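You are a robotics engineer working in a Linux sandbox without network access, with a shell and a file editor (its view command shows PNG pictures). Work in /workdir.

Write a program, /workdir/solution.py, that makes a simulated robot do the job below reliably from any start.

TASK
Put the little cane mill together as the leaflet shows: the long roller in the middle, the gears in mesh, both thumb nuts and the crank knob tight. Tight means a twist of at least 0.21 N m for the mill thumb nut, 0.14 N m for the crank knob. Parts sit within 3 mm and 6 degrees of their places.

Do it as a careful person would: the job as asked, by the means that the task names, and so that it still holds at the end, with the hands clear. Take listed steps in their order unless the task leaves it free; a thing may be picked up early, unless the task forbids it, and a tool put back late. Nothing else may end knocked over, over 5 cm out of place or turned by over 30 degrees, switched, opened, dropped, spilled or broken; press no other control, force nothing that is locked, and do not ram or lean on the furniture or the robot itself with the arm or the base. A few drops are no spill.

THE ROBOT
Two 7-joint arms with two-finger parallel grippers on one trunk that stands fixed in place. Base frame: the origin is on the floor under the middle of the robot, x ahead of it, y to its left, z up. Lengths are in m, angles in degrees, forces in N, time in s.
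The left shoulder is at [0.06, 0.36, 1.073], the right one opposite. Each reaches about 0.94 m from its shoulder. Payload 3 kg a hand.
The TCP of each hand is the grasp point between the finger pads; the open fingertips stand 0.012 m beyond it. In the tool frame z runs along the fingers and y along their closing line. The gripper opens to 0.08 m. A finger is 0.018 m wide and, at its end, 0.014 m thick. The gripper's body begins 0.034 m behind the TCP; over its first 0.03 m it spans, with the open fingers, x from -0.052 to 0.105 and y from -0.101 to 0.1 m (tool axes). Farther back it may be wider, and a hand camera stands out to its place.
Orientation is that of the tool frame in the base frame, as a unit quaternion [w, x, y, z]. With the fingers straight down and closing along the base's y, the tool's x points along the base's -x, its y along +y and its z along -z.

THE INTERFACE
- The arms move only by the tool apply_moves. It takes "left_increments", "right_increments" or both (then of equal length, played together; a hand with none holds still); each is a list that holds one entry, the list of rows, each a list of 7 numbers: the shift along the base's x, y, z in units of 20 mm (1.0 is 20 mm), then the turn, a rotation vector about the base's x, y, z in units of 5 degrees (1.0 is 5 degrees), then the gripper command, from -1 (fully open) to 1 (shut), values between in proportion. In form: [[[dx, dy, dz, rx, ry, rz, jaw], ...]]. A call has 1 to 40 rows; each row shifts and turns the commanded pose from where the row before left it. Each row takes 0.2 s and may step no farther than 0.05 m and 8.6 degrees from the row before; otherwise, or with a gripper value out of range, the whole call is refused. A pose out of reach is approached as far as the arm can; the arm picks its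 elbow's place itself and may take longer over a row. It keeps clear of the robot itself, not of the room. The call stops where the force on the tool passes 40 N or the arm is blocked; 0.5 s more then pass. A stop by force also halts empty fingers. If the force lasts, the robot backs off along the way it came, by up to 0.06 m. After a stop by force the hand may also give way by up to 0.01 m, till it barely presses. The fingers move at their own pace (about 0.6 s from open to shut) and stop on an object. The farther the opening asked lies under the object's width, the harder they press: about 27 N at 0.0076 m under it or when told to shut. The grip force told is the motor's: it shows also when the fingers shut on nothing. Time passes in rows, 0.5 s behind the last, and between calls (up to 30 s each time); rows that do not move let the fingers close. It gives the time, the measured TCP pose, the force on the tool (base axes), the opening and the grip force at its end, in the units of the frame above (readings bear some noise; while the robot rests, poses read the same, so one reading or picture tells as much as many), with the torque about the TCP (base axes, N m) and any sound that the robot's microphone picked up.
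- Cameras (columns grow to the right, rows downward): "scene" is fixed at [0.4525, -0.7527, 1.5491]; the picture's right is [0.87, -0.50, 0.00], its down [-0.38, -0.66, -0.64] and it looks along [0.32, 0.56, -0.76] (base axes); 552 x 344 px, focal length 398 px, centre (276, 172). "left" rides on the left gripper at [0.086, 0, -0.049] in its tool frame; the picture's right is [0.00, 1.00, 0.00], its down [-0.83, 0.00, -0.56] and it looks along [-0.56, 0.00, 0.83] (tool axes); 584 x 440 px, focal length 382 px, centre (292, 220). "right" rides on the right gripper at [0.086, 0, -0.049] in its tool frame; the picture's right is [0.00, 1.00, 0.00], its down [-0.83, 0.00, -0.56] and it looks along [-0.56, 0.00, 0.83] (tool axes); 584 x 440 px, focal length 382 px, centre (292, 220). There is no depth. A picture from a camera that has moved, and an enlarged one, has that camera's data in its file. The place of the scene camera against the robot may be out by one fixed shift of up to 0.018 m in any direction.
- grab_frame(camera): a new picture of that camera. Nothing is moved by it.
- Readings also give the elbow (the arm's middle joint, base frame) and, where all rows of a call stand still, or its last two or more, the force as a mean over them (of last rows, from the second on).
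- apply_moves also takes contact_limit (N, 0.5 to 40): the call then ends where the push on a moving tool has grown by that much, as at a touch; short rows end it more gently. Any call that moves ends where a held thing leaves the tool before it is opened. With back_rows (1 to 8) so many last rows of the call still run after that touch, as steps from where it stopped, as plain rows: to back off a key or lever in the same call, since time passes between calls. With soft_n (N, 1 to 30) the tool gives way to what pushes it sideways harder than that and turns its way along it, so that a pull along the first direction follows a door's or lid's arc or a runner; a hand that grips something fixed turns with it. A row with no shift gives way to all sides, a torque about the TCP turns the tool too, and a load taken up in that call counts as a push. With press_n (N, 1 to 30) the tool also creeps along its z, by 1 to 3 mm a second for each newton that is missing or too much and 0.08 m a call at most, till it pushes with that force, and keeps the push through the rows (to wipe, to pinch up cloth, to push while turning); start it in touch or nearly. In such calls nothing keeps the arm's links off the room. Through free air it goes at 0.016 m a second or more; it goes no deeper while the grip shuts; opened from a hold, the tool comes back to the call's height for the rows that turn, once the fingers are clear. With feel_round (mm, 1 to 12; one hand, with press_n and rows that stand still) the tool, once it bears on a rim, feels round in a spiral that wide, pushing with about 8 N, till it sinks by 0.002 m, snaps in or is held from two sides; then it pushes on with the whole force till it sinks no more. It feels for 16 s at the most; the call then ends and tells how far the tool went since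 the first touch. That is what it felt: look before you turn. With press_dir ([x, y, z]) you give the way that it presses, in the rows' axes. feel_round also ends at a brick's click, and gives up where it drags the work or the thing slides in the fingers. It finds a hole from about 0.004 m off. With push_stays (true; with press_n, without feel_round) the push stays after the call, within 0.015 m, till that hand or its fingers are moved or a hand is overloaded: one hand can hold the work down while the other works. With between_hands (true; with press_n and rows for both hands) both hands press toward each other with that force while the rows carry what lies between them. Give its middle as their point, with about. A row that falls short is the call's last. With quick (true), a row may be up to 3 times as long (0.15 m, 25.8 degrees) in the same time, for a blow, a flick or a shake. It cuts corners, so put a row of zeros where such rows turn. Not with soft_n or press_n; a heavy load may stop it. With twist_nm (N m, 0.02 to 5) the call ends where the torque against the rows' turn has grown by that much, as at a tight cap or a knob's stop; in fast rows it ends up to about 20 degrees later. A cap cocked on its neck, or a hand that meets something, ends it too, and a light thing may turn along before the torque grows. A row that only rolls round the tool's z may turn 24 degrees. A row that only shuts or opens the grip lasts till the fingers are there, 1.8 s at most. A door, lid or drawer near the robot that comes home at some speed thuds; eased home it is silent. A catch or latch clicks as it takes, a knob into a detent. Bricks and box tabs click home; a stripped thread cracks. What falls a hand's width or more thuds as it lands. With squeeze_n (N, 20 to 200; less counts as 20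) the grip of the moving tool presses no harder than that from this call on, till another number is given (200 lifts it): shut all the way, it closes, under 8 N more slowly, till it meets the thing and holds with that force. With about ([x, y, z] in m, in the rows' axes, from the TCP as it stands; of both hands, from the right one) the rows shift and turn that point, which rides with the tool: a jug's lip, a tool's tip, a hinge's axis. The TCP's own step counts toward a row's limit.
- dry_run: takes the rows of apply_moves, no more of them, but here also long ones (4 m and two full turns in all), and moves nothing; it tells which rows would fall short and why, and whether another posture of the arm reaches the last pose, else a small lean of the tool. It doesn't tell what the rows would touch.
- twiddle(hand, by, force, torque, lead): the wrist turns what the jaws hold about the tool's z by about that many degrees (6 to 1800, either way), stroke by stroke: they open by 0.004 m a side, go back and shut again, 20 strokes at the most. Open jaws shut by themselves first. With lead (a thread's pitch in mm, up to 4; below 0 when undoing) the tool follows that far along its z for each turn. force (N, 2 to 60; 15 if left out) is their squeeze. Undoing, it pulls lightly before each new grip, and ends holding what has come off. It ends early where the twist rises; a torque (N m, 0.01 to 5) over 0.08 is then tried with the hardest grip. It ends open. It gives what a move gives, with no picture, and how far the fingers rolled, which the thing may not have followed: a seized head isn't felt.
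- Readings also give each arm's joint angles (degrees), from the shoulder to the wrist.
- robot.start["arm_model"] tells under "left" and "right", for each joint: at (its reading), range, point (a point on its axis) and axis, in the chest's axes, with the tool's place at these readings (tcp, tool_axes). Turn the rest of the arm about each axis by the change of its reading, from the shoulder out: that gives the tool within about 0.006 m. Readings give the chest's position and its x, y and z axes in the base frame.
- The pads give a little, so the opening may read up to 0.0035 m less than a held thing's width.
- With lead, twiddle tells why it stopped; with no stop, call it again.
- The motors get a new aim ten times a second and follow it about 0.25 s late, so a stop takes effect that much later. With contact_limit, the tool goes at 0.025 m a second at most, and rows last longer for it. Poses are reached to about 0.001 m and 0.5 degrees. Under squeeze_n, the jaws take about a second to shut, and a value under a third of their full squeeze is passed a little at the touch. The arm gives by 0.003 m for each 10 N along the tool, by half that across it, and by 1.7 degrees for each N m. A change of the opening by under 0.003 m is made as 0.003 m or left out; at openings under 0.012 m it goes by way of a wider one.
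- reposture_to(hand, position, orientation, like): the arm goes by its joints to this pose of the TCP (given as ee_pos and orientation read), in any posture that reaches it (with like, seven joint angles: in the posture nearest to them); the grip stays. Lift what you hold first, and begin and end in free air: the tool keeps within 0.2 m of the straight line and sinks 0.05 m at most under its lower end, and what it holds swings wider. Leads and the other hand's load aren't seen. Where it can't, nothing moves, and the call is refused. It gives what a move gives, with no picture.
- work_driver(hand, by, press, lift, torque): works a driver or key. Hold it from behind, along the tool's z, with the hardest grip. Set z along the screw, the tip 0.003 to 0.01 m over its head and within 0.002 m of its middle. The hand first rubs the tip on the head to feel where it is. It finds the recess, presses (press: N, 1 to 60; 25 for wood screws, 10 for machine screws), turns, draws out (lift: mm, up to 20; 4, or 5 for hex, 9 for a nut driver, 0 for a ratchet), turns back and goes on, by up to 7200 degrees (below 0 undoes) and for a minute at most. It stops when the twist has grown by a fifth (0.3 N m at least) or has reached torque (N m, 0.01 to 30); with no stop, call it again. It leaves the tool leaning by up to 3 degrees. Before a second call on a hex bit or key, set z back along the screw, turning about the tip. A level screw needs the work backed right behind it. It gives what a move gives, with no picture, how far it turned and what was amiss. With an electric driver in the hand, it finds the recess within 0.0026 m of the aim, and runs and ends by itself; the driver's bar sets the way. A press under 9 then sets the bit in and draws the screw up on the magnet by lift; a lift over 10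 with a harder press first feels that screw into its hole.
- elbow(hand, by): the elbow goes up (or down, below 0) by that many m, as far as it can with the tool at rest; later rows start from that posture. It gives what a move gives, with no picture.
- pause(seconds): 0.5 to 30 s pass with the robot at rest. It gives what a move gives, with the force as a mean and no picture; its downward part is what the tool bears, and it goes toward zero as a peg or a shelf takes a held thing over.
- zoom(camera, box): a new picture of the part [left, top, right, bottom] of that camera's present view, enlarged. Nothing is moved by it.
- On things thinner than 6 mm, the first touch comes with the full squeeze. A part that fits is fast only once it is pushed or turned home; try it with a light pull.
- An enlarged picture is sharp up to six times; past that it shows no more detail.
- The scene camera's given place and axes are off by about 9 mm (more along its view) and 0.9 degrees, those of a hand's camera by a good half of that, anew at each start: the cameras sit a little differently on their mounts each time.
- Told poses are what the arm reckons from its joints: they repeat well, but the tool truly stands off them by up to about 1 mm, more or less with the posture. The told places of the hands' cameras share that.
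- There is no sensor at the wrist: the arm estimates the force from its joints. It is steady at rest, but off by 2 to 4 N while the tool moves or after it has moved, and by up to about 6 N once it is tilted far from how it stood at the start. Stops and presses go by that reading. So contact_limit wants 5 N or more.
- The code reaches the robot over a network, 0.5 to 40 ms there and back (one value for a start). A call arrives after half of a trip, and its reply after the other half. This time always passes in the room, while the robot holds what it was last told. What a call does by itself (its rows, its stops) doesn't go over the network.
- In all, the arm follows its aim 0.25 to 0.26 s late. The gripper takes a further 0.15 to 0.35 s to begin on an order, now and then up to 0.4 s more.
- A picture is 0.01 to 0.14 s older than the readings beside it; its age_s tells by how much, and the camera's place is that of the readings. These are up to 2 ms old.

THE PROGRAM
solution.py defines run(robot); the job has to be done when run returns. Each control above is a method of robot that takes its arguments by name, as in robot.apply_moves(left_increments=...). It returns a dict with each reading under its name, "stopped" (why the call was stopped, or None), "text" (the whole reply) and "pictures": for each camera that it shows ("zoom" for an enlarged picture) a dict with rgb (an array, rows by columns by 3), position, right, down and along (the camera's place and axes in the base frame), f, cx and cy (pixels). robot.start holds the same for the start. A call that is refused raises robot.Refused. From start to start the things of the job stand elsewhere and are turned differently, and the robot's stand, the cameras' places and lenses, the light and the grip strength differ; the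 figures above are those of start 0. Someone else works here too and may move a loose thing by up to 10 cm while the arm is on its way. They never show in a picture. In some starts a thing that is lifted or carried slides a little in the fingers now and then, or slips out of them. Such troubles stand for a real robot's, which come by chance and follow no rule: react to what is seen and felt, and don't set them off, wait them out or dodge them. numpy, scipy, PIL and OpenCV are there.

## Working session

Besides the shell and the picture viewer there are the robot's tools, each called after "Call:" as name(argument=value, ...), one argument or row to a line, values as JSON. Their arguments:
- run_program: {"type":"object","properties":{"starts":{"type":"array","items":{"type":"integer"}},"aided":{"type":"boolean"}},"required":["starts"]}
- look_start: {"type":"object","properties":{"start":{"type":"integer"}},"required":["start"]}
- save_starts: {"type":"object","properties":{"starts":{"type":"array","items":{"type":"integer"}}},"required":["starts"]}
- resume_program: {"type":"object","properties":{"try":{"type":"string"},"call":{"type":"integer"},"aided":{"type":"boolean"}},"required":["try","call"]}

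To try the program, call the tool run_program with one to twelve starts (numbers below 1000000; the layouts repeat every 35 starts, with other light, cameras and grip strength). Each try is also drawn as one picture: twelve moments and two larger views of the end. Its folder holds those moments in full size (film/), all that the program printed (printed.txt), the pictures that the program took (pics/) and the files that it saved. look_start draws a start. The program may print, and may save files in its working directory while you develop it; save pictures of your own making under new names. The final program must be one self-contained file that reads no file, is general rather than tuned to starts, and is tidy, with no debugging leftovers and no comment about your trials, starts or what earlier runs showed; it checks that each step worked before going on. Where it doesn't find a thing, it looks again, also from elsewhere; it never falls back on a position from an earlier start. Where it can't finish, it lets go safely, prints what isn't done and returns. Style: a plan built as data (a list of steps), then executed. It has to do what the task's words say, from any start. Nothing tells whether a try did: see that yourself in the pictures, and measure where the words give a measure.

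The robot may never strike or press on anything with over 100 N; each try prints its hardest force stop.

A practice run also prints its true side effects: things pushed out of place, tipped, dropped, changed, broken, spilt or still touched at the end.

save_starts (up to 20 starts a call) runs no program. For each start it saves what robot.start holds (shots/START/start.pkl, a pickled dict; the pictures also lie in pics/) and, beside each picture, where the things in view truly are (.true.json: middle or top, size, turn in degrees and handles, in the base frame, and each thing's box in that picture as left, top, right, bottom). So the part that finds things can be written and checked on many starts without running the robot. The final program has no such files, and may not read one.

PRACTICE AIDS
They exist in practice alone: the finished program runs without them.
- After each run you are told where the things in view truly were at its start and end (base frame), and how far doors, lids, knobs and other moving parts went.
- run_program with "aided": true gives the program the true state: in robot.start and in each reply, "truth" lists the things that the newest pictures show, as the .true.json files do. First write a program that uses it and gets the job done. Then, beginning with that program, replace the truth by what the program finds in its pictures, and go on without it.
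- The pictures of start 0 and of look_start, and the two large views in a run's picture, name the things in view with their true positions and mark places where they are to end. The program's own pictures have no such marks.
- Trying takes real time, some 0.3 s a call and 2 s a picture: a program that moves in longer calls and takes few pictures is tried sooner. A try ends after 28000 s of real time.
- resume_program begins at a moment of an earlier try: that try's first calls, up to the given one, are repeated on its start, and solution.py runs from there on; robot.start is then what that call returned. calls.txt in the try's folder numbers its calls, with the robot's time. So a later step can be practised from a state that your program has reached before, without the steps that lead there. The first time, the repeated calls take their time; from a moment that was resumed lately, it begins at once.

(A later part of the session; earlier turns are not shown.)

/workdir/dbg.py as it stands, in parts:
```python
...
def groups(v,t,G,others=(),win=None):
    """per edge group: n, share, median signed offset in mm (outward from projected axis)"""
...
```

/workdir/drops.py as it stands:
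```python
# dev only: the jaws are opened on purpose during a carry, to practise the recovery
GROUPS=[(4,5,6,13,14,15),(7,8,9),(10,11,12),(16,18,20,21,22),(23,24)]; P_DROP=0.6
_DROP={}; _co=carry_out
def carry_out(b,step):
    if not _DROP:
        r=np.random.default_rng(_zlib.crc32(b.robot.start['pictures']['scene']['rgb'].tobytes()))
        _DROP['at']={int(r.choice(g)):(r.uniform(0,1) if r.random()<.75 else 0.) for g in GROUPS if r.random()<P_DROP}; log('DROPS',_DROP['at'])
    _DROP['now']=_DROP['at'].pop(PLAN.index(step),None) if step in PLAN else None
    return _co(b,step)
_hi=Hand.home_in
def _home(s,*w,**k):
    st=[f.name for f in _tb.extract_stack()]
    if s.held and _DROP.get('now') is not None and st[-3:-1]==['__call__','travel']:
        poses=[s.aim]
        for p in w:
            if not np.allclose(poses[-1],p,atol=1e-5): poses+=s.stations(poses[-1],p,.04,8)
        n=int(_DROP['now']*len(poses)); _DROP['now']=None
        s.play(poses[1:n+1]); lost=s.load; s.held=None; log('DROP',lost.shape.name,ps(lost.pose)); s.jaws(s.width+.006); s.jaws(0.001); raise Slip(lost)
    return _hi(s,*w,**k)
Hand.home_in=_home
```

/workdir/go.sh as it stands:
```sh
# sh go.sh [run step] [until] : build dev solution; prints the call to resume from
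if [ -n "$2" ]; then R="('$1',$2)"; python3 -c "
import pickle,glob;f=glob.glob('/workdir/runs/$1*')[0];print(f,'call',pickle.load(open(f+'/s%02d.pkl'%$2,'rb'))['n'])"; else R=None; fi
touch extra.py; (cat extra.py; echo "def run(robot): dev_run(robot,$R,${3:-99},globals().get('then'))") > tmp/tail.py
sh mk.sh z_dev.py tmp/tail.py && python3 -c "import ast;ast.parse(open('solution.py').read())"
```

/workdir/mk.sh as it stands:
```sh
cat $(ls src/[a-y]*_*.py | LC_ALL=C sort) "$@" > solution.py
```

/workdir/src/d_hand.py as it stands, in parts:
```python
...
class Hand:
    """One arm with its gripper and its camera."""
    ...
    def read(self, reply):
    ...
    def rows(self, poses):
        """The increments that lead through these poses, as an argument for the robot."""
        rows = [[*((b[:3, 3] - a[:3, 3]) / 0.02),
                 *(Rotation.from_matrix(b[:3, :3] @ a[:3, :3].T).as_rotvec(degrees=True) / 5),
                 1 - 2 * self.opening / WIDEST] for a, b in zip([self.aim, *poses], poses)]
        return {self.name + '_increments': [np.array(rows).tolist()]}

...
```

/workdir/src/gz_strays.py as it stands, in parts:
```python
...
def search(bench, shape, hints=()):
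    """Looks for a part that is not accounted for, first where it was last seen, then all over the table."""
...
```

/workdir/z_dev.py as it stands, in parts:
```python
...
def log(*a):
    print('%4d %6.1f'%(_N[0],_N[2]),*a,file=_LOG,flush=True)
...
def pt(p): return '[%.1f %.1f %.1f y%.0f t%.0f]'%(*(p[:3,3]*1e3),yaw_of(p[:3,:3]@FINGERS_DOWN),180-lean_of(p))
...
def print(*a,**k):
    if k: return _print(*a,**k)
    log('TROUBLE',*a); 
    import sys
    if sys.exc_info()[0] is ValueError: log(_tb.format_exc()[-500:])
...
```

View /workdir/runs/052_start40/film.png

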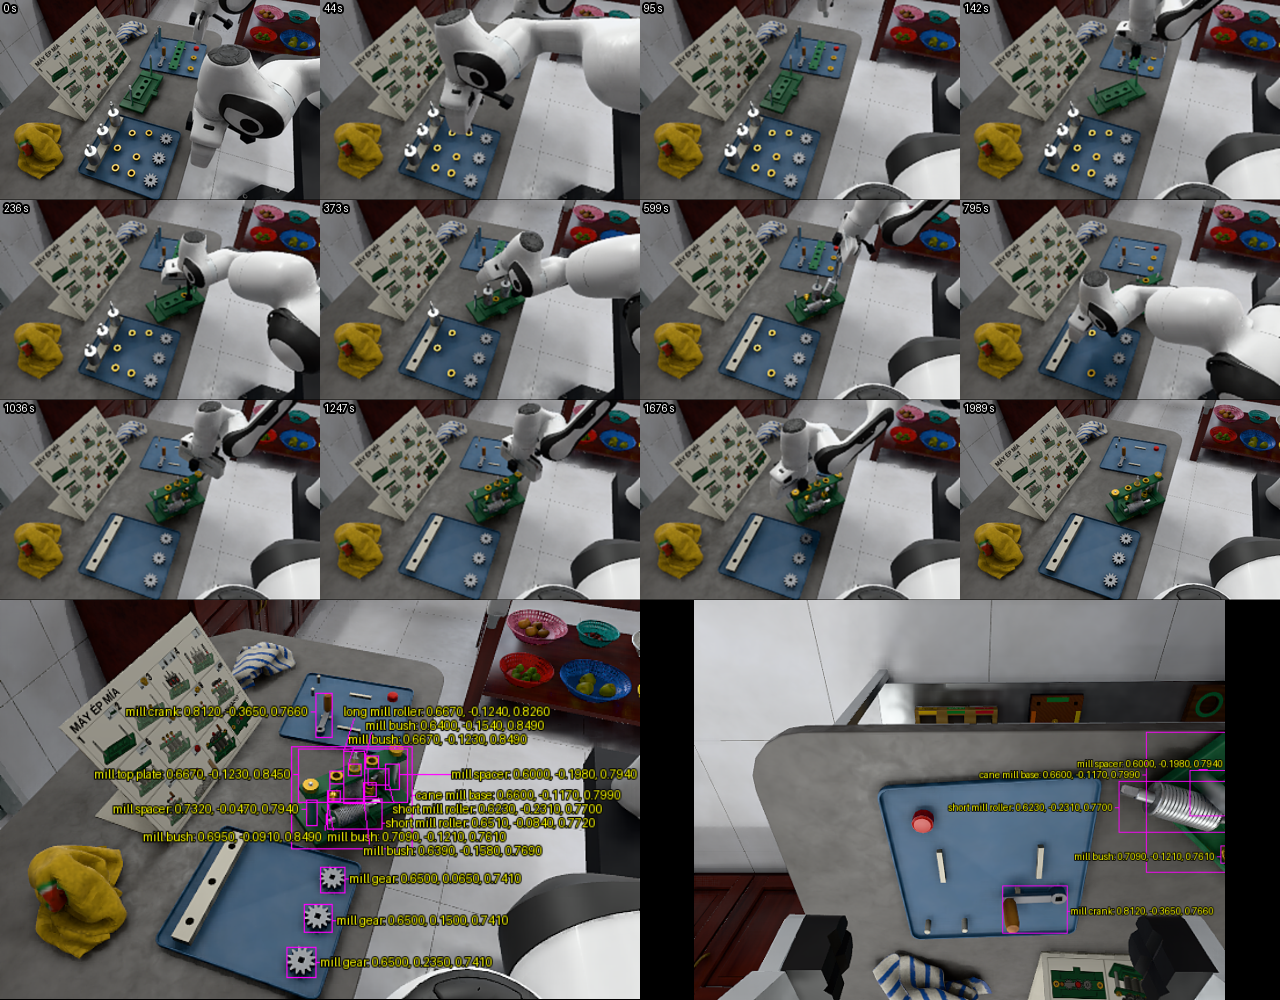

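```bash
cd /workdir && grep -n "STEP 9" runs/052_start35/log.txt; awk '/STEP 9/{f=1} f' runs/052_start35/log.txt | grep -v "^  File\|^    \S\|~~~" | cut -c1-170 | head -42
```

```text
91: 296  396.1 STEP 9 fit the long roller at +0 mm, 22 mm up real 469
 296  396.1 STEP 9 fit the long roller at +0 mm, 22 mm up real 469
 301  400.4    fit refit base 0.59 d [ 0.5 -0.3  0.7] [-0.5  0.1 -0.2] [672.3 -114.0 729.5 y49.7 l0.5]
 302  400.4    fit sight_closely bush 0.97 d [ 0.1  0.1 -0. ] [-0.  0. -0.] [672.0 -113.8 749.4 y4.8 l0.0]
 307  405.8    fit <genexpr> long roller 0.87 d [-1.1  0.8  2.5] [ 0.  -0.   0.9] [852.7 80.7 734.6 y1.3 l0.0]
 311  409.9    grip w 9.5 F 25 [852.6 80.2 859.2 y2 t24] J 25 60 -7 63 -6 35 29
 313  413.2 DROP long roller [813.9 39.1 886.4 y-7.4 l0.3]
 314  414.3    ~ ['heard: thud']
 315  415.4 TROUBLE fit the long roller at +0 mm, 22 mm up: the long roller slipped out of the fingers
 329  437.9    ranked 1 3 -> [('[813.7 40.2 732.2 y-7.5 l0.5]', '6.0'), ('[813.7 40.2 732.2 y-7.5 l0.5]', '6.0')]
 335  463.6    ranked 2 3 -> [('[812.3 40.0 733.1 y-7.4 l0.1]', '12.6'), ('[812.3 40.0 733.1 y-7.4 l0.1]', '12.6')]
 335  463.6    found long roller [812.3 40.0 733.1 y-7.4 l0.0] real 571
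 338  470.7    fit refit base 0.67 d [ 1.5 -1.  -0.8] [-0.4 -0.  -0.1] [672.5 -113.5 729.7 y49.5 l0.4]
 339  470.7    fit sight_closely bush 0.98 d [-0.1  0.4  0. ] [-0.  0. -0.] [672.1 -113.1 749.4 y4.5 l0.0]
 342  474.2    fit <genexpr> long roller 0.85 d [ 1.4 -0.2 -0.6] [ 0.  -0.  -0.1] [813.6 39.6 732.6 y-7.5 l0.0]
 342  474.2    fit settle_freely long roller 0.85 d [-0.  -0.1 -0.2] [0.4 0.1 0.1] [814.0 39.6 732.8 y-7.7 l0.4]
 342  474.2    fit settle_freely long roller 0.85 d [ 0. -0.  0.] [ 0. -0. -0.] [814.1 39.6 732.8 y-7.7 l0.4]
 347  479.8    grip w 9.7 F 25 [813.5 40.0 856.3 y-7 t18] J 26 57 -4 68 -3 38 19
 349  484.9    short of [672.2 -112.7 901.1 y-40 t18] strain 0.00 from [813.4 40.3 887.1 y-7 t18] at [674.8 -115.0 921.4 y-41 t20] [31. 42.  7. 87. -5. 32. -1.] ['carry_o
 349  484.9 TROUBLE fit the long roller at +0 mm, 22 mm up: the left hand did not get where it was sent
 352  488.6    set down left from [672.3 -112.3 960.5 y-40 t19] to [853.8 79.9 732.2 y-14.6 l0.0] [853.8 80.4 855.9 y-15 t18] 0.016
 353  492.4    short of [853.8 80.4 881.9 y-15 t18] strain 0.76 from [672.3 -112.3 960.5 y-40 t19] at [856.1 79.7 900.4 y-15 t19] [20. 59. -0. 57. -2. 45.  6.] ['set_down
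 353  492.4 TROUBLE fit the long roller at +0 mm, 22 mm up: the left hand did not get where it was sent
 355  495.4    set down left from [853.7 80.4 941.6 y-15 t18] to [853.8 79.9 732.2 y-14.6 l0.0] [853.8 80.4 855.9 y-15 t18] 0.016
 356  496.9    short of [853.8 80.4 881.9 y-15 t18] strain 0.76 from [853.7 80.4 941.6 y-15 t18] at [856.1 79.5 900.2 y-15 t19] [20. 59. -0. 57. -2. 45.  6.] ['set_down',
 356  496.9 TROUBLE fit the long roller at +0 mm, 22 mm up: the left hand did not get where it was sent
 358  499.7    set down left from [854.0 80.7 942.1 y-15 t18] to [853.8 79.9 732.2 y-29.6 l0.0] [853.9 80.4 855.9 y-30 t18] 0.016
 359  501.5    short of [853.9 80.4 881.9 y-30 t18] strain 0.79 from [854.0 80.7 942.1 y-15 t18] at [856.1 79.5 900.3 y-29 t19] [ 16.  60.   6.  57.  -1.  45. -11.] ['set
 359  501.5 TROUBLE fit the long roller at +0 mm, 22 mm up: the left hand did not get where it was sent
 362  504.9    set down left from [853.9 80.3 941.3 y-29 t18] to [853.8 79.9 732.2 y-14.6 l0.0] [853.8 80.4 855.9 y-15 t18] 0.016
 363  506.7    short of [853.8 80.4 881.9 y-15 t18] strain 0.76 from [853.9 80.3 941.3 y-29 t18] at [856.1 79.2 900.3 y-15 t19] [19. 59.  0. 57. -2. 45.  6.] ['set_down',
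 363  506.7 TROUBLE fit the long roller at +0 mm, 22 mm up: the left hand did not get where it was sent
 365  509.3    set down left from [853.7 79.7 942.6 y-15 t18] to [853.8 79.9 732.2 y-44.6 l0.0] [854.0 80.3 855.9 y-45 t18] 0.016
 366  511.5    short of [854.0 80.3 881.9 y-45 t18] strain 0.92 from [853.7 79.7 942.6 y-15 t18] at [856.1 79.5 900.1 y-44 t19] [ 12.  61.  11.  54.  -1.  49. -28.] ['set
 366  511.5 TROUBLE fit the long roller at +0 mm, 22 mm up: the left hand did not get where it was sent
 366  511.5 FAILED
 366  511.5 END real 601
 368  514.1    set down left from [854.4 80.7 941.7 y-44 t18] to [853.8 79.9 732.2 y-14.6 l0.0] [853.8 80.4 855.9 y-15 t18] 0.016
 369  516.4    short of [853.8 80.4 881.9 y-15 t18] strain 0.76 from [854.4 80.7 941.7 y-44 t18] at [855.3 79.9 900.1 y-15 t19] [19. 59.  1. 58. -2. 44.  6.] ['set_down',
 369  516.4 TROUBLE clear: the left hand did not get where it was sent
 371  519.0    set down left from [853.4 80.5 941.5 y-15 t18] to [853.8 79.9 732.2 y-29.6 l0.0] [853.9 80.4 855.9 y-30 t18] 0.016
 372  520.8    short of [853.9 80.4 881.9 y-30 t18] strain 0.79 from [853.4 80.5 941.5 y-15 t18] at [855.8 79.5 900.0 y-29 t19] [ 15.  59.   6.  57.  -1.  45. -10.] ['set
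 372  520.8 TROUBLE clear: the left hand did not get where it was sent
```

```bash
cd /workdir && for s in 31 42; do awk '/STEP 2 /{f=1} /STEP 3 /{f=0} f' runs/052_start$s/log.txt | grep -v "^  File\|^    \S\|~~~\|fit refit base 0.[0-5]" | cut -c1-170 | head -40; done
```

```text
  88   87.5 STEP 2 draw the base within reach real 182
  93   99.6    tow [768.7 55.2 728.3 y178.8 l0.0] short 126.1 room 48.0 (1, array([-85.,  85.,   0.]))
  97  107.8    fit refit base 0.92 d [0.2 0.3 1.5] [ 0.1  0.  -0.1] [768.5 54.8 729.7 y178.7 l0.1]
 100  112.6    grip w 9.8 F 22 [668.2 56.9 841.3 y40 t0] J 35 50 -1 78 1 53 -6
 107  120.4    tow [760.4 57.8 729.6 y175.6 l0.0] short 117.1 room 44.0 (1, array([-78.,  78.,   0.]))
 112  129.3    fit refit base 0.94 d [ 0.1  0.4 -0.1] [ 0.1  0.  -0. ] [760.2 57.4 729.5 y175.5 l0.1]
 115  134.5    grip w 9.6 F 22 [661.1 65.7 843.0 y40 t0] J 35 49 0 78 -0 52 -5
 121  141.6    tow [755.4 60.0 727.8 y173.6 l0.0] short 111.7 room 44.0 (1, array([-57.,  57.,   0.]))
 124  148.9    fit refit base 0.94 d [0.9 0.3 1.8] [ 0.1  0.  -0.1] [754.5 59.7 729.6 y173.4 l0.1]
 127  154.2    grip w 9.7 F 22 [654.8 71.0 842.1 y40 t0] J 35 49 1 79 -1 52 -3
 134  161.7    tow [749.1 62.1 729.2 y171.6 l0.0] short 105.1 room 41.6 (1, array([-49.,  49.,   0.]))
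 139  170.7    fit refit base 0.94 d [-0.4  0.   0.1] [ 0.1  0.  -0.1] [749.4 62.0 729.3 y171.5 l0.1]
 142  175.7    grip w 9.8 F 22 [650.0 76.7 841.2 y40 t0] J 35 49 2 79 -2 52 -2
 149  183.0    tow [743.9 64.1 729.7 y170.0 l0.0] short 99.9 room 43.2 (1, array([-64.,  64.,   0.]))
 154  191.7    fit refit base 0.95 d [-0.   0.4 -0.1] [ 0.1 -0.  -0.1] [743.9 63.6 729.6 y169.9 l0.1]
 157  197.2    grip w 9.8 F 22 [645.4 81.1 842.0 y40 t0] J 34 49 3 80 -3 52 -1
 164  205.0    tow [738.6 65.7 729.2 y168.1 l0.0] short 93.8 room 44.8 (1, array([-42.,  42.,   0.]))
 169  213.8    fit refit base 0.94 d [0.7 0.3 0.2] [ 0.1 -0.1  0. ] [737.8 65.6 729.4 y168.1 l0.1]
 172  219.2    grip w 9.9 F 22 [640.0 86.0 842.3 y40 t0] J 34 48 4 80 -4 52 -1
 179  226.5    tow [732.6 67.5 728.1 y165.9 l0.0] short 86.8 room 42.4 (1, array([-35.,  35.,   0.]))
 184  240.1    fit refit base 0.95 d [ 0.9  0.6 -0.5] [ 0.1 -0.1 -0.2] [731.6 67.0 727.7 y165.7 l0.1]
 187  245.6    grip w 9.9 F 22 [634.1 91.4 840.3 y40 t0] J 15 33 10 108 -9 40 71
 195  258.4    tow [725.3 70.6 729.4 y164.2 l0.0] short 79.7 room 43.9 (1, array([-42.,  42.,   0.]))
 200  270.8    fit refit base 0.95 d [-0.1  0.6 -1.7] [ 0.1 -0.1 -0.2] [725.2 69.9 727.7 y164.0 l0.1]
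 203  275.6    grip w 9.9 F 22 [628.7 97.6 840.7 y40 t0] J 17 32 8 110 -7 38 69
 211  289.4    tow [704.9 79.5 729.7 y158.5 l0.0] short 58.7 room 36.0 (1, array([-28.,  28.,   0.]))
 217  302.2    fit refit base 0.95 d [-0.4  0.2 -2. ] [ 0.2 -0.1 -0.2] [705.1 79.1 727.7 y158.3 l0.2]
 220  307.0    grip w 10.0 F 22 [612.1 116.1 839.9 y40 t1] J 17 29 7 115 -5 36 67
 223  311.1 TROUBLE draw the base within reach: the base could not be drawn within reach
 237  330.6    tow [698.0 82.9 729.6 y156.4 l0.0] short 51.4 room 32.8 (1, array([ 0., 20.,  0.]))
 243  345.4    fit refit base 0.95 d [ 0.   0.6 -1.7] [-0.1 -0.1 -0.2] [697.7 82.4 727.9 y156.2 l0.1]
 246  351.1    grip w 9.9 F 22 [605.9 122.5 839.7 y0 t0] J 18 28 5 117 -4 35 26
 255  364.1    tow [695.8 91.5 730.0 y152.1 l0.0] short 47.6 room 16.0 (-1, array([-35., -61.,   0.]))
 261  378.2    fit refit base 0.96 d [ 0.7  0.8 -0.9] [-0.2 -0.2 -0. ] [694.8 91.3 729.1 y152.1 l0.3]
 264  383.6    grip w 10.0 F 22 [782.4 44.5 841.0 y-30 t12] J 20 54 4 74 -3 41 -5
 272  399.6    tow [687.1 68.0 729.0 y139.0 l0.0] short 8.5 room 24.0 (-1, array([-10., -17.,   0.]))
 277  414.0    fit refit base 0.96 d [0.6 1.  0.1] [-0.1 -0.3  0.3] [685.9 67.7 729.0 y139.3 l0.3]
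 280  419.4    grip w 9.8 F 22 [761.9 1.9 841.9 y-30 t12] J 23 54 5 74 -5 41 -0
 289  433.4    tow [684.3 60.8 729.1 y134.9 l0.0] short -4.0 room 16.8 None
  89   88.1 STEP 2 draw the base within reach real 177
  93   98.5    tow [805.8 -138.1 729.1 y149.3 l0.0] short 156.6 room 59.9 (1, array([-120.,    0.,    0.]))
  98  108.3    fit refit base 0.94 d [-0.4  0.3  0.7] [ 0.3  0.5 -0.1] [806.1 -138.8 729.8 y149.2 l0.6]
 101  113.4    grip w 9.9 F 24 [719.5 -87.3 842.0 y90 t0] J 11 46 14 86 -13 50 -61
 108  123.0    tow [784.6 -131.2 729.3 y156.9 l0.0] short 134.5 room 64.0 (1, array([-106.,   28.,    0.]))
 113  132.0    fit refit base 0.96 d [-0.2  0.1  0.1] [ 0.4  0.3 -0.1] [784.8 -131.6 729.3 y156.8 l0.5]
 116  137.3    grip w 9.9 F 24 [692.1 -91.8 841.5 y70 t0] J 14 41 10 94 -9 46 -42
 123  146.5    tow [762.8 -124.3 728.7 y159.6 l0.0] short 112.1 room 68.8 (1, array([-70.,   0.,   0.]))
 127  155.4    fit refit base 0.97 d [ 0.5 -0.2  0.7] [ 0.4  0.4 -0.1] [762.5 -124.2 729.4 y159.6 l0.5]
 130  160.6    grip w 9.9 F 24 [668.5 -89.3 842.1 y90 t0] J 12 38 14 100 -12 44 -58
 137  169.5    tow [754.3 -122.8 728.5 y162.3 l0.0] short 103.8 room 70.4 (1, array([-77.,  21.,   0.]))
 142  178.7    fit refit base 0.97 d [ 0.1 -0.6  0.6] [ 0.5  0.2 -0. ] [754.4 -122.5 729.1 y162.3 l0.5]
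 145  183.5    grip w 9.9 F 24 [658.9 -91.5 841.6 y70 t0] J 14 36 11 102 -10 42 -40
 151  191.2    tow [745.8 -119.7 728.1 y163.8 l0.0] short 94.6 room 72.0 (1, array([-52.,  30.,   0.]))
 157  204.7    fit refit base 0.97 d [1.5 0.8 1.8] [-0.2  0.1 -0.1] [744.2 -120.0 730.0 y163.7 l0.3]
 160  209.8    grip w 9.7 F 24 [648.2 -92.1 842.4 y-120 t0] J 25 52 18 76 -17 55 -74
 168  223.2    tow [723.7 -112.1 728.7 y160.4 l0.0] short 72.8 room 60.0 (1, array([-43.,  25.,   0.]))
 174  237.3    fit refit base 0.97 d [-0.3  0.1  1.7] [-0.7  0.  -0.3] [724.1 -112.0 730.4 y160.2 l0.7]
 177  242.5    grip w 9.9 F 24 [630.5 -78.0 843.7 y-120 t0] J 23 48 19 84 -18 52 -73
 185  256.6    tow [716.7 -110.1 728.7 y159.0 l0.0] short 66.1 room 52.0 (-1, array([50., 87.,  0.]))
 189  264.7    fit refit base 0.98 d [ 0.3 -0.2  1.9] [ 0.3 -0.4  0.1] [716.3 -109.9 730.6 y159.0 l0.5]
 192  269.4    grip w 9.9 F 24 [810.3 -146.0 843.1 y20 t24] J 10 49 7 88 -7 20 -1
 199  276.8    tow [719.3 -107.5 728.3 y160.6 l0.0] short 66.5 room 56.0 (-1, array([21., 77.,  0.]))
 202  283.9    fit refit base 0.96 d [-0.8  1.5  2.2] [ 0.  -0.5 -0.1] [719.3 -109.1 730.5 y160.6 l0.5]
 205  288.6    grip w 9.9 F 25 [814.8 -141.8 842.9 y-10 t24] J 22 51 -7 83 -14 26 40
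 212  296.6    tow [723.2 -101.7 729.2 y164.3 l0.0] short 65.7 room 55.9 (-1, array([18., 68.,  0.]))
 217  305.1    fit refit base 0.96 d [-0.1 -0.1  1.1] [ 0.1 -0.6 -0.2] [723.0 -101.5 730.3 y164.1 l0.6]
 220  310.3    grip w 9.7 F 25 [819.4 -129.6 843.0 y-0 t24] J 20 51 -3 82 -12 24 28
 223  314.2 TROUBLE draw the base within reach: the base could not be drawn within reach
 236  327.8    tow [726.2 -99.1 728.3 y165.7 l0.0] short 66.4 room 51.2 (-1, array([35., 61.,  0.]))
 241  336.3    fit refit base 0.98 d [0.6 0.7 2.2] [ 0.2 -0.5 -0.1] [725.1 -99.7 730.6 y165.7 l0.5]
 244  341.2    grip w 9.9 F 25 [822.5 -124.5 842.4 y10 t24] J 16 52 1 82 -9 22 15
 250  348.4    tow [731.8 -92.7 728.1 y170.1 l0.0] short 66.5 room 44.0 (1, array([-58.,  16.,   0.]))
 256  362.9    fit refit base 0.94 d [0.2 0.8 1.8] [-0.2  0.1 -0.2] [731.6 -93.4 729.9 y170.0 l0.3]
 259  368.0    grip w 9.9 F 24 [633.1 -76.3 842.9 y-110 t0] J 22 48 20 83 -18 52 -63
 267  382.6    tow [710.1 -88.3 728.8 y167.3 l0.0] short 46.7 room 43.9 (1, array([-35.,  20.,   0.]))
 273  397.2    fit refit base 0.96 d [0.2 0.4 1.2] [-0.3  0.2 -0.1] [710.0 -88.5 730.0 y167.1 l0.3]
 276  402.4    grip w 9.7 F 24 [612.5 -66.3 842.6 y-120 t0] J 21 44 20 90 -19 49 -72
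 284  417.8    tow [687.7 -81.3 728.7 y163.0 l0.0] short 25.1 room 24.0 (-1, array([-13.,  48.,   0.]))
 289  426.3    fit refit base 0.97 d [0.8 0.8 1.1] [ 0.1 -0.4  0.2] [686.4 -81.8 729.8 y163.2 l0.4]
```

```bash
cd /workdir && cat z_dev.py | cut -c1-260; sed -n '/STEP 2 /,/^ 121/p' runs/052_start31/log.txt | cut -c1-300
```

```text
# ======== dev tail
import time as _time, pickle as _pickle, traceback as _tb
import zlib as _zlib; _FITS=open('fits.pkl','wb')
_LOG=open('log.txt','w'); _N=[0,0,0.0]; _T0=_time.time()
def log(*a):
    print('%4d %6.1f'%(_N[0],_N[2]),*a,file=_LOG,flush=True)
def ps(p): return '[%.1f %.1f %.1f y%.1f l%.1f]'%(*(p[:3,3]*1e3),yaw_of(p),lean_of(p))
def pt(p): return '[%.1f %.1f %.1f y%.0f t%.0f]'%(*(p[:3,3]*1e3),yaw_of(p[:3,:3]@FINGERS_DOWN),180-lean_of(p))
class Spy:
    def __init__(s,r): s._r=r; s.start=r.start; s.Refused=r.Refused
    def __getattr__(s,n):
        f=getattr(s._r,n)
        def g(**k):
            r=f(**k); _N[0]+=1; _N[2]=r.get('t',_N[2]) or _N[2]
            if 'truth' in r: s.truth=r['truth']
            if 'left_joint angles' in r: s.last=r
            if 'feel_round' in k: log('   feel',(r['stopped'] or '')[25:80],' | '.join(l for l in r['text'].split('\n') if 'since the first' in l)[-60:])
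            elif r.get('stopped') and 'contact_limit' not in k and 'twist_nm' not in k or n not in('apply_moves','zoom','grab_frame'): log('   !',n,{a:b for a,b in k.items() if 'incr' not in a},(r.get('stopped') or '')[:75], '' if n=='apply_moves' else ' | '.j
            snd=[l for l in r['text'].split('\n') if any(w in l.lower() for w in('sound','thud','click','heard'))]
            if snd: log('   ~',snd)
            return r
        return g
def overlay(v,things,others=(),txt=''):
    im=v.rgb.copy()
    if things:
      for u in v.project(v.visible(things,others)[:,:3]): cv2.circle(im,(int(u[0]*16-8),int(u[1]*16-8)),10,(255,0,255),-1,cv2.LINE_AA,4)
    cv2.putText(im,txt,(3,16),0,.55,(255,255,0),2); _N[1]+=1
    cv2.imwrite('o%04d_%d.jpg'%(_N[0],_N[1]),im[...,::-1],[1,85])
_fit=fit; QUIET=('ranked','recognise','adjust_mount','spot_base','confirm','settle_turned')
def fit(view,things,pivot,slack,span=(0,)*6,others=(),grain=.6,earlier=()):
    m,share=_fit(view,things,pivot,slack,span,others,grain,earlier)
    st=[f.name for f in _tb.extract_stack()]
    _pickle.dump(dict(n=_N[0],who=[n for n in st if n not in('fit','settle')][-2:],crc=_zlib.crc32(view.rgb.tobytes()),pose=view.pose,blockers=[(t.shape.boxes,t.pose) for t in view.blockers],things=[_th(t) for t in things],pivot=pivot,slack=slack,span=span,oth
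    if not any(q in st for q in QUIET):
        d=inverse(pivot)@m@pivot; who=[n for n in st if n not in('fit','settle')][-1]
        txt='%s %s %.2f'%(who,things[0].shape.name,share)
        log('   fit',txt,'d',np.round(d[:3,3]*1e3,1),np.round(Rotation.from_matrix(d[:3,:3]).as_rotvec(degrees=True),1),ps(m@things[0].pose))
        overlay(view,[Thing(t.shape,m@t.pose) for t in things],others,txt)
    return m,share
_adj=adjust_mount
def adjust_mount(v,t,k):
    m,mv,e=_adj(v,t,k); log('   mount',np.round(m[:3,3]*1e3,1),np.round(Rotation.from_matrix(m[:3,:3]).as_rotvec(degrees=True),2),'err %.2f z %.1f'%(e,np.mean([x.pose[2,3]-LEVELS.get(x.shape,TRAY) for x in mv])*1e3)); return m,mv,e
_fp=Towing.first_pull
def _first_pull(s):
    r=_fp(s); b=s.bench.base; p=np.array([[*b[:2,3],np.radians(yaw_of(b))]])
    log('   tow',ps(b),'short %.1f room %.1f'%(s.shortfall(p)[0]*1e3,s.room(p)[0]*1e3),r and (r[0],np.round(r[1]*1e3))); return r
Towing.first_pull=_first_pull
_SH={s.name:s for s in globals().copy().values() if isinstance(s,Shape) and s is not BASE_OUTLINE}
def _th(t): return t and (t.shape.name,t.pose)
def _ht(t): return t and Thing(_SH[t[0]],t[1])
def save_state(b,i):
    d=dict(i=i,n=_N[0],trays=b.trays,homes=[_th(t) for t in b.homes],loose=[_th(t) for t in b.loose],fitted=[_th(t) for t in b.fitted],base=b.base,
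           hands={n:dict(aim=h.aim,pose=h.pose,opening=h.opening,mount=h.mount,width=h.width,held=_th(h.held),held_width=h.held_width) for n,h in b.hands.items()})
    _pickle.dump(d,open('s%02d.pkl'%i,'wb'))
def dev_bench(robot,RESUME):
    spy=Spy(robot)
    if not RESUME:
        _pickle.dump(robot.start,open('start.pkl','wb')); return Bench(spy),0
    import glob
    folder=glob.glob('/workdir/runs/%s*'%RESUME[0])[0]
    spy.start=_pickle.load(open(folder+'/start.pkl','rb')); _pickle.dump(spy.start,open('start.pkl','wb'))
    d=_pickle.load(open(folder+'/s%02d.pkl'%RESUME[1],'rb')); b=Bench(spy); _N[0]=d['n']
    b.trays,b.base=d['trays'],d['base']; b.loose=[_ht(t) for t in d['loose']]; b.homes=[_ht(t) for t in d.get('homes',[])]; b.fitted=[_ht(t) for t in d['fitted']]
    for n,h in d['hands'].items(): b.hands[n].__dict__.update(h); b.hands[n].held=_ht(h.get('held'))
    return b,d['i']+(RESUME[0]<'041' and d['i']>2)
_lower=lower
def lower(hand,seat,entry,*a,**k):
    g=seat@inverse(hand.held.pose); f0=hand.force.copy(); r=_lower(hand,seat,entry,*a,**k)
    log('   lower short %.1f'%(r*1e3),'dxy',np.round((hand.position-g[:3,3])[:2]*1e3,1),'dF',np.round(hand.force-f0,1),pt(hand.pose)); return r
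_jaws=Hand.jaws
def _j(s,o,*a):
    _jaws(s,o,*a)
    if o==0 and not s.opening_log_off: log('   grip w %.1f'%(s.width*1e3),'F %.0f'%s.strength,pt(s.pose),'J',' '.join('%.0f'%j for j in s.joints))
Hand.jaws=_j
Hand.opening_log_off=property(lambda s:any(f.name =='stroke' for f in _tb.extract_stack()))
_gauge=gauge
def gauge(hand,*a):
    r=_gauge(hand,*a); h=hand.held; log('   in hand',np.round(apply(h.pose,[0,0,h.shape.height])*1e3,1),'w %.1f'%(hand.width*1e3)); return r
_print=print
def print(*a,**k):
    if k: return _print(*a,**k)
    log('TROUBLE',*a); 
    import sys
    if sys.exc_info()[0] is ValueError: log(_tb.format_exc()[-500:])
_search=search
def search(bench,shape,*a):
    t=_search(bench,shape,*a); log('   found',shape.name,t and ps(t.pose),'real %.0f'%(_time.time()-_T0)); return t
_sd=set_down
def set_down(bench,hand,seat,depth):
    log('   set down',hand.name,'from',pt(hand.pose),'to',ps(seat),pt(seat@inverse(hand.held.pose)),depth); return _sd(bench,hand,seat,depth)
_stroke=Tighten.stroke
def _st(s,hand,spot,a,b,*r,**k):
    t=_stroke(s,hand,spot,a,b,*r,**k); log('   stroke %.0f..%.0f'%(a,b),pt(hand.pose),'T %.2f'%t,r); return t
Tighten.stroke=_st
_stt=settle_turned
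def settle_turned(view,thing,slack,others,spacing):
    t,share=_stt(view,thing,slack,others,spacing); log('   turned',t.shape.name,'%.2f'%share,ps(t.pose),'was',ps(thing.pose)); overlay(view,[t],others,'turned %.2f'%share); return t,share
_rk=ranked
def ranked(views,seeds,known,reach,least):
    r=_rk(views,seeds,known,reach,least)
    if reach==1 or len(views)>1:
        if r: log('   ranked',len(views),len(seeds),'->',[(ps(t.pose),'%.1f'%e) for e,t in r[:2]])
        overlay(views[-1],[t for _,t in r[:1]] or seeds[:1],(),'ranked %d %d'%(len(views),len(r)))
    return r
def dev_run(robot,RESUME=None,until=99,then=None):
    b,i0=dev_bench(robot,RESUME)
    try:
        for i,step in list(enumerate(PLAN))[i0:until]:
            save_state(b,i); log('STEP',i,step.name,'real %.0f'%(_time.time()-_T0))
            if not carry_out(b,step): log('FAILED'); break
            if i<2: log('   lacking',[s.name for s in b.lacking(b.hands[['left','right'][i]])])
        save_state(b,max(i0,min(until,len(PLAN)))); log('END real %.0f'%(_time.time()-_T0))
        if then: then(b)
        elif until>=len(PLAN): carry_out(b,Chore('clear',withdraw))
    except Exception:
        log(_tb.format_exc()[-700:])
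        for n in ('left','right','scene'): robot.grab_frame(camera=n)
_mv=Hand.move
def _move(s,*w,**k):
    p0=s.pose
    try: _mv(s,*w,**k)
    except Slip: raise
    except Trouble:
        log('   short of',pt(w[-1]),'strain %.2f'%s.strain(w[-1]),'from',pt(p0),'at',pt(s.pose),np.round(s.robot.last[s.name+'_joint angles']),[f.name for f in _tb.extract_stack()][-6:-1],' | '.join(l for l in s.robot.last['text'].split('\n') if not l.strip().
Hand.move=_move
_uw=Hand.unwind
def _unwind(s,g):
    j=np.round(s.joints); _uw(s,g); log('   unwind',s.name,j,np.round(s.joints),pt(s.pose))
Hand.unwind=_unwind
  88   87.5 STEP 2 draw the base within reach real 182
  93   99.6    tow [768.7 55.2 728.3 y178.8 l0.0] short 126.1 room 48.0 (1, array([-85.,  85.,   0.]))
  97  107.8    fit refit base 0.92 d [0.2 0.3 1.5] [ 0.1  0.  -0.1] [768.5 54.8 729.7 y178.7 l0.1]
 100  112.6    grip w 9.8 F 22 [668.2 56.9 841.3 y40 t0] J 35 50 -1 78 1 53 -6
 107  120.4    tow [760.4 57.8 729.6 y175.6 l0.0] short 117.1 room 44.0 (1, array([-78.,  78.,   0.]))
 112  129.3    fit refit base 0.94 d [ 0.1  0.4 -0.1] [ 0.1  0.  -0. ] [760.2 57.4 729.5 y175.5 l0.1]
 115  134.5    grip w 9.6 F 22 [661.1 65.7 843.0 y40 t0] J 35 49 0 78 -0 52 -5
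 121  141.6    tow [755.4 60.0 727.8 y173.6 l0.0] short 111.7 room 44.0 (1, array([-57.,  57.,   0.]))
```

```bash
cd /workdir && for d in runs/04[5-9]_* runs/05[0-2]_*; do n=$(grep -c " tow " $d/log.txt); [ $n -gt 0 ] && echo -n "${d#runs/}:$n:F$(grep -m1 -o 'grip w [0-9.]* F [0-9]*' $d/log.txt | awk '{print $5}') "; done; echo; diff <(sed -n '/^def pull_stud/,/^def draw/p' src/f_tow.py) <(sed -n '/^def pull_stud/,/^def draw/p' runs/051_start26/solution.py 2>/dev/null) | head -30; ls runs/051_start26 | grep -v "^o0\|^o1\|^s[0-9]"; sed -n 100,104p runs/052_start31/calls.txt
```

```text
051_start16:6:F28 051_start20:5:F39 051_start21:5:F26 051_start22:5:F34 051_start23:6:F28 051_start24:3:F34 051_start25:8:F35 051_start26:5:F33 051_start27:5:F30 051_start28:2:F21 051_start29:6:F31 051_start30:8:F21 052_start23:6:F28 052_start24:3:F34 052_start31:13:F22 052_start32:10:F24 052_start33:9:F38 052_start34:5:F34 052_start35:4:F24 052_start36:14:F23 052_start38:4:F34 052_start40:4:F34 052_start41:10:F25 052_start42:16:F24 
calls.txt
crc.pkl
film
film.png
fits.pkl
log.txt
pics
printed.txt
solution.py
start.pkl
100 112.6 s apply_moves
101 114.4 s apply_moves
102 116.0 s apply_moves
103 117.1 s apply_moves
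104 119.0 s apply_moves
```

```bash
cd /workdir && cp extra.py drops.py && cat > extra.py <<'E'
_pl=Hand.play
def _play(s,poses,**k):
    r=_pl(s,poses,**k)
    if k.get('contact_limit')==26: log('   PULL',len(poses),r,'F',np.round(s.force,1),'T',np.round(s.torque,2),'w %.1f'%(s.width*1e3),pt(s.pose))
    return r
Hand.play=_play
_ps=pull_stud; _c=[0]
def pull_stud(*a):
    _c[0]+=1
    if _c[0]>3: raise KeyError
    _ps(*a)
E
sh go.sh 052_start31 2 3
```

```text
/workdir/runs/052_start31 call 88
```

Call:
resume_program(
  try="052_start31",
  call=88,
)

```text
start 31: the program ran to its end; ended at 165 s after 51 calls; force stops 0; side effects: none; picture: runs/053_start31/film.png
truly, at the start (base frame, m): cane mill base middle [0.768, 0.063, 0.799], turned 179.0 degrees; mill bush middle [0.763, 0.444, 0.743], turned -85.0 degrees; mill bush middle [0.703, 0.439, 0.743], turned -85.0 degrees; short mill roller middle [0.843, 0.452, 0.797], turned -85.0 degrees; mill gear middle [0.634, 0.432, 0.741], turned -85.0 degrees; mill bush middle [0.797, 0.371, 0.743], turned 119.0 degrees; mill bush middle [0.747, 0.324, 0.743], turned -46.0 degrees; long mill roller middle [0.858, 0.282, 0.81], turned -85.0 degrees; mill gear middle [0.641, 0.348, 0.741], turned -85.0 degrees; mill bush middle [0.779, 0.275, 0.743], turned -85.0 degrees; mill bush middle [0.719, 0.27, 0.743], turned -85.0 degrees; short mill roller middle [0.851, 0.367, 0.797], turned -85.0 degrees; mill gear middle [0.649, 0.263, 0.741], turned -85.0 degrees; mill spacer middle [0.883, -0.24, 0.78], turned -80.0 degrees; mill spacer middle [0.893, -0.299, 0.78], turned -80.0 degrees; mill top plate middle [0.75, -0.218, 0.747], turned -80.0 degrees
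truly, at the end (base frame, m): cane mill base middle [0.749, 0.069, 0.799], turned 170.0 degrees; mill bush middle [0.763, 0.444, 0.743], turned -85.0 degrees; mill bush middle [0.703, 0.439, 0.743], turned -85.0 degrees; short mill roller middle [0.843, 0.452, 0.797], turned -85.0 degrees; mill gear middle [0.634, 0.432, 0.741], turned -85.0 degrees; mill bush middle [0.797, 0.371, 0.743], turned 119.0 degrees; mill bush middle [0.747, 0.324, 0.743], turned -46.0 degrees; long mill roller middle [0.858, 0.282, 0.81], turned -85.0 degrees; mill gear middle [0.641, 0.348, 0.741], turned -85.0 degrees; mill bush middle [0.779, 0.275, 0.743], turned -85.0 degrees; mill bush middle [0.719, 0.27, 0.743], turned -85.0 degrees; short mill roller middle [0.851, 0.367, 0.797], turned -85.0 degrees; mill gear middle [0.649, 0.263, 0.741], turned -85.0 degrees; mill spacer middle [0.883, -0.24, 0.78], turned -80.0 degrees; mill spacer middle [0.893, -0.299, 0.78], turned -80.0 degrees; mill top plate middle [0.75, -0.218, 0.747], turned -80.0 degrees
```

```bash
cd /workdir && grep PULL runs/053_start31/log.txt | cut -c1-330; sed -n '/^def pull_stud/,/^def draw/p' runs/051_start26/solution.py | grep -n "contact\|jaws" ; ls runs | tr '\n' ' ' | cut -c1-600
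```

```text
 102  114.6    PULL 31 stopped in row 5 (right hand): the force on the tool changed by as much as was asked; the commanded pose now lies on the row's line, as far along as the tool got F [-6.7  4.8  2.8] T [0.05 0.09 0.19] w 9.7 [664.0 61.9 844.3 y40 t0]
 115  134.6    PULL 29 stopped in row 7 (right hand): the force on the tool changed by as much as was asked; the commanded pose now lies on the row's line, as far along as the tool got F [-6.4  1.4  1.8] T [ 0.26 -0.06  0.04] w 9.7 [654.0 71.6 843.2 y40 t0]
 130  155.6    PULL 21 stopped in row 6 (right hand): the force on the tool changed by as much as was asked; the commanded pose now lies on the row's line, as far along as the tool got F [-9.2  0.9  1.9] T [ 0.18 -0.18  0.03] w 9.8 [648.5 77.9 843.0 y40 t0]
22:    hand.jaws(0.045)
28:    if not hand.go(frame(stud(), axes), pace=0.005, contact_limit=10):
29:        hand.jaws(0)
31:            hand.go(shifted(hand.aim, shift * (1 + 0.003 / np.linalg.norm(shift))), pace=0.004, contact_limit=26)
002_start1 004_start6 005_start0 006_start0 007_start0 008_start0 009_start0 010_start11 010_start14 010_start17 010_start2 010_start4 010_start6 011_start0 011_start14 012_start14 013_start14 014_start14 015_start14 016_start14 017_start14 018_start14 019_start14 020_start14 021_start14 022_start0 022_start14 022_start3 022_start5 022_start7 022_start8 023_start3 024_start14 024_start3 025_start0 025_start14 025_start3 025_start5 025_start7 025_start8 026_start0 026_start14 026_start5 027_start10 027_start12 027_start13 027_start15 027_start3 027_start5 028_start12 029_start3 030_start11 030_
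```

```bash
cd /workdir && cat > tw.py <<'E'
import re,glob,sys,numpy as np
for d in sorted(sum([glob.glob('runs/%s_*'%r) for r in sys.argv[1:]],[])):
    L=open(d+'/log.txt').read().split('\n'); rows=[]
    for l in L:
        m=re.search(r'tow \[(\S+) (\S+) \S+ y(\S+) .*?(?:\((-?1), array\(\[ *(\S+?), +(\S+?),|None)',l)
        if m: rows.append([float(v) if v else 0 for v in m.groups()])
    F=re.search(r'grip w \S+ F (\d+)',open(d+'/log.txt').read())
    out=[]
    for a,b in zip(rows,rows[1:]):
        st=lambda r,e:np.array(r[:2])+e*100*np.array([np.cos(np.radians(r[2])),np.sin(np.radians(r[2]))])
        s=np.array(a[4:]); n=np.linalg.norm(s)
        if n: out.append('%.0f/%.0f(%+.0f)'%(np.linalg.norm(st(b,a[3])-st(a,a[3])),n,np.degrees(np.arccos(np.clip(a[3]*s@[np.cos(np.radians(a[2])),np.sin(np.radians(a[2]))]/n,-1,1)))))
    print(d[5:],'F',F and F.group(1),' '.join(out[:9]))
E
python3 tw.py 051 052
```

```text
051_start16 F 28 6/80(+26) 22/70(+20) 184/50(+30) 22/30(+5) 40/40(+101)
051_start20 F 39 7/120(+32) 41/110(+31) 44/70(+9) 28/30(+38)
051_start21 F 26 127/160(+45) 15/69(+38) 29/30(+19) 88/90(+104)
051_start22 F 34 60/60(+89) 12/20(+93) 61/60(+89) 138/140(+102)
051_start23 F 28 5/70(+16) 26/70(+15) 7/140(+118) 38/40(+11) 105/110(+98)
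051_start24 F 34 80/80(+90) 58/60(+83)
051_start25 F 35 5/100(+6) 38/120(+6) 53/120(+64) 84/90(+55) 50/50(+94) 42/40(+95) 10/10(+80)
051_start26 F 33 51/50(+82) 124/180(+83) 48/50(+19) 76/80(+93)
051_start27 F 30 6/69(+17) 8/80(+31) 43/70(+30) 25/30(+20)
051_start28 F 21 146/150(+92)
051_start29 F 31 45/120(+69) 5/90(+72) 182/90(+71) 12/30(+13) 39/40(+71)
051_start30 F 21 16/70(+7) 15/60(+10) 12/50(+40) 4/40(+23) 11/30(+8) 11/20(+6) 205/50(+116)
052_start23 F 28 8/70(+16) 25/60(+15) 11/40(+12) 44/130(+117) 86/91(+105)
052_start24 F 34 80/80(+90) 42/60(+83)
052_start31 F 22 11/120(+44) 7/110(+41) 8/81(+39) 7/69(+37) 7/91(+35) 8/59(+33) 9/49(+31) 25/59(+29) 9/40(+24)
052_start32 F 24 42/140(+60) 32/100(+48) 9/70(+40) 9/60(+38) 4/59(+51) 7/70(+65) 13/40(+3) 7/30(+31) 33/30(+121)
052_start33 F 38 12/120(+3) 8/110(+2) 18/100(+15) 41/80(+3) 6/60(+104) 25/50(+102) 43/50(+10) 22/30(+128)
052_start34 F 34 25/60(+22) 38/59(+63) 28/30(+68) 184/90(+90)
052_start35 F 24 79/80(+110) 109/110(+88) 25/30(+77)
052_start36 F 23 35/160(+56) 11/70(+32) 190/120(+44) 18/110(+41) 4/91(+37) 20/70(+5) 22/50(+4) 14/50(+89) 11/50(+50)
052_start38 F 34 68/140(+65) 57/60(+32) 212/30(+124)
052_start40 F 34 137/140(+102) 98/100(+49) 86/90(+95)
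052_start41 F 25 145/110(+53) 12/80(+18) 15/90(+15) 5/70(+13) 24/70(+12) 16/30(+25) 13/69(+112) 15/59(+108) 40/40(+104)
052_start42 F 24 28/120(+31) 24/110(+8) 10/70(+20) 9/80(+2) 24/60(+14) 8/50(+11) 6/100(+81) 13/80(+94) 6/70(+91)
```

```bash
cd /workdir && sed -i 's/pace=0.004, contact_limit=26)/pace=0.004, contact_limit=37)/' src/f_tow.py && for s in 31 41 34; do echo == $s; grep -B9 -E "TROUBLE.*(not seen in its seat|does not sit well)" runs/052_start$s/log.txt | grep -v "fit refit\|<genexpr>" | cut -c1-150 | uniq; done
```

```text
== 31
 339  501.7    fit gauge bush 0.80 d [-0.1 -0.6  0.1] [0.4 0.  0. ] [682.9 59.1 768.4 y-30.5 l0.5]
 339  501.7    in hand [ 2.3 -0.2  7.7] w 24.8
 343  506.5    lower short 10.0 dxy [ 0.9 -0.3] dF [ 1.6 -1.3  3.6] [684.8 59.8 785.0 y-30 t20]
 344  512.2    feel nd): it sank and bears again, or is held from two sides  tool went since the first touch: [-0.0048, 0.0033, -0.0065]
 346  515.8    lower short 2.8 dxy [-3.5  2.7] dF [ 0.   0.2 -1.5] [680.4 62.8 777.8 y-30 t20]
 349  518.4    fit check bush 0.46 d [1.  0.5 3.5] [-0.3 -1.7  0. ] [685.6 59.3 752.5 y-30.6 l1.7]
 349  518.4    fit settle_freely bush 1.00 d [ 0.1 -0.  -3.6] [24.1  1.4 -1. ] [686.0 58.7 755.5 y-30.4 l25.8]
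 349  518.4    fit settle_freely bush 1.00 d [ 0. -0.  0.] [ 0.  0. -0.] [686.1 58.7 755.5 y-30.4 l25.8]
 349  518.4 TROUBLE fit the bush at +0 mm, 20 mm up: the bush is not seen in its seat
== 41
 310  497.7    in hand [3.1 0.2 8.2] w 24.3
 314  502.6    lower short 10.5 dxy [ 0.6 -0.1] dF [-0.5 -1.1 -0.3] [679.3 55.8 786.7 y-27 t20]
 315  510.2    feel nd): it sank and bears again, or is held from two sides tool went since the first touch: [-0.0041, -0.0015, -0.0026]
 316  511.8    lower short 6.3 dxy [-3. -1.] dF [-0.8  1.2  0.6] [675.7 54.9 782.5 y-27 t21]
 317  522.0    feel nd): it sank and bears again, or is held from two sides t tool went since the first touch: [-0.0028, 0.003, -0.0029]
 319  525.6    lower short 3.3 dxy [-5.5  2. ] dF [ 0.9 -1.   0.8] [673.2 57.9 779.5 y-27 t21]
 322  528.2    fit check bush 0.40 d [-4.2 -0.5  1.9] [ 0.2 -1.9  0. ] [675.2 57.3 751.4 y-26.8 l1.9]
 322  528.2    fit settle_freely bush 0.51 d [-0.1 -1.6 -0.5] [ 8.5 -0.2  0.4] [676.9 56.6 753.1 y-27.0 l10.4]
 322  528.2    fit settle_freely bush 0.50 d [-0.  -0.   0.2] [ 0.2 -0.1  0.1] [677.1 56.6 753.0 y-27.0 l10.6]
 322  528.2 TROUBLE fit the bush at +0 mm, 20 mm up: the bush is not seen in its seat
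--
 389  640.7    fit gauge bush 0.84 d [-0.   0.5 -0.1] [ 0.1 -0.   0. ] [679.2 56.6 769.1 y-26.4 l0.4]
 389  640.7    in hand [2.9 0.1 8.1] w 24.7
 393  645.6    lower short 10.3 dxy [ 0.4 -0.1] dF [ 1.8 -0.2  0.9] [678.9 56.0 786.3 y-26 t20]
 394  659.5    feel nd): it sank and bears again, or is held from two sides t tool went since the first touch: [-0.0057, 0.0024, -0.006]
 396  663.4    lower short 3.6 dxy [-4.3  1.8] dF [ 0.8 -1.4 -0.6] [674.2 57.9 779.6 y-29 t21]
 397  669.5    feel nd): it sank and bears again, or is held from two sides ft tool went since the first touch: [-0.0022, 0.0007, 0.001]
 400  672.4    fit gauge bush 0.28 d [-0.1 -0.1 -0.3] [ 0.2 -3.9  0.1] [680.2 55.4 768.9 y-27.0 l3.6]
 400  672.4    fit gauge bush 0.38 d [-1.6 -0.1 -0.1] [ -0.2 -11.7  -0.3] [681.9 54.3 769.7 y-27.5 l11.4]
 400  672.4    in hand [2.9 0.1 8.1] w 24.3
 400  672.4 TROUBLE fit the bush at +0 mm, 20 mm up: the bush does not sit well in the fingers
== 34
 207  282.4    lower short 10.5 dxy [ 0.9 -0.5] dF [-0.7  0.3 -0.6] [684.1 -16.8 785.8 y-39 t20]
 208  294.3    feel nd): it sank and bears again, or is held from two sides ft tool went since the first touch: [-0.0014, 0.001, -0.002]
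 209  295.8    lower short 8.1 dxy [-0.5  0.7] dF [-0.7  0.7 -0.4] [682.7 -15.6 783.4 y-37 t21]
 210  307.9    feel nd): it sank and bears again, or is held from two sides t tool went since the first touch: [-0.004, 0.0019, -0.0041]
 212  311.4    lower short 4.3 dxy [-4.5  2.4] dF [-0.3 -0.4  0. ] [678.7 -13.9 779.6 y-36 t21]
 213  317.5    feel nd): it sank and bears again, or is held from two sides left tool went since the first touch: [-0.0002, 0.0002, 0.0]
 217  321.0    fit gauge bush 0.27 d [-0.9  0.1  0.1] [ 0.4 -4.1  0.2] [684.2 -16.7 768.6 y-38.5 l4.0]
 217  321.0    fit gauge bush 0.55 d [-1.2  0.2 -0.3] [ -0.1 -12.1  -0.1] [686.7 -18.9 768.7 y-38.8 l12.1]
 217  321.0    in hand [ 3.5 -0.1  7.6] w 24.1
 217  321.0 TROUBLE fit the bush at +0 mm, 20 mm up: the bush does not sit well in the fingers
```

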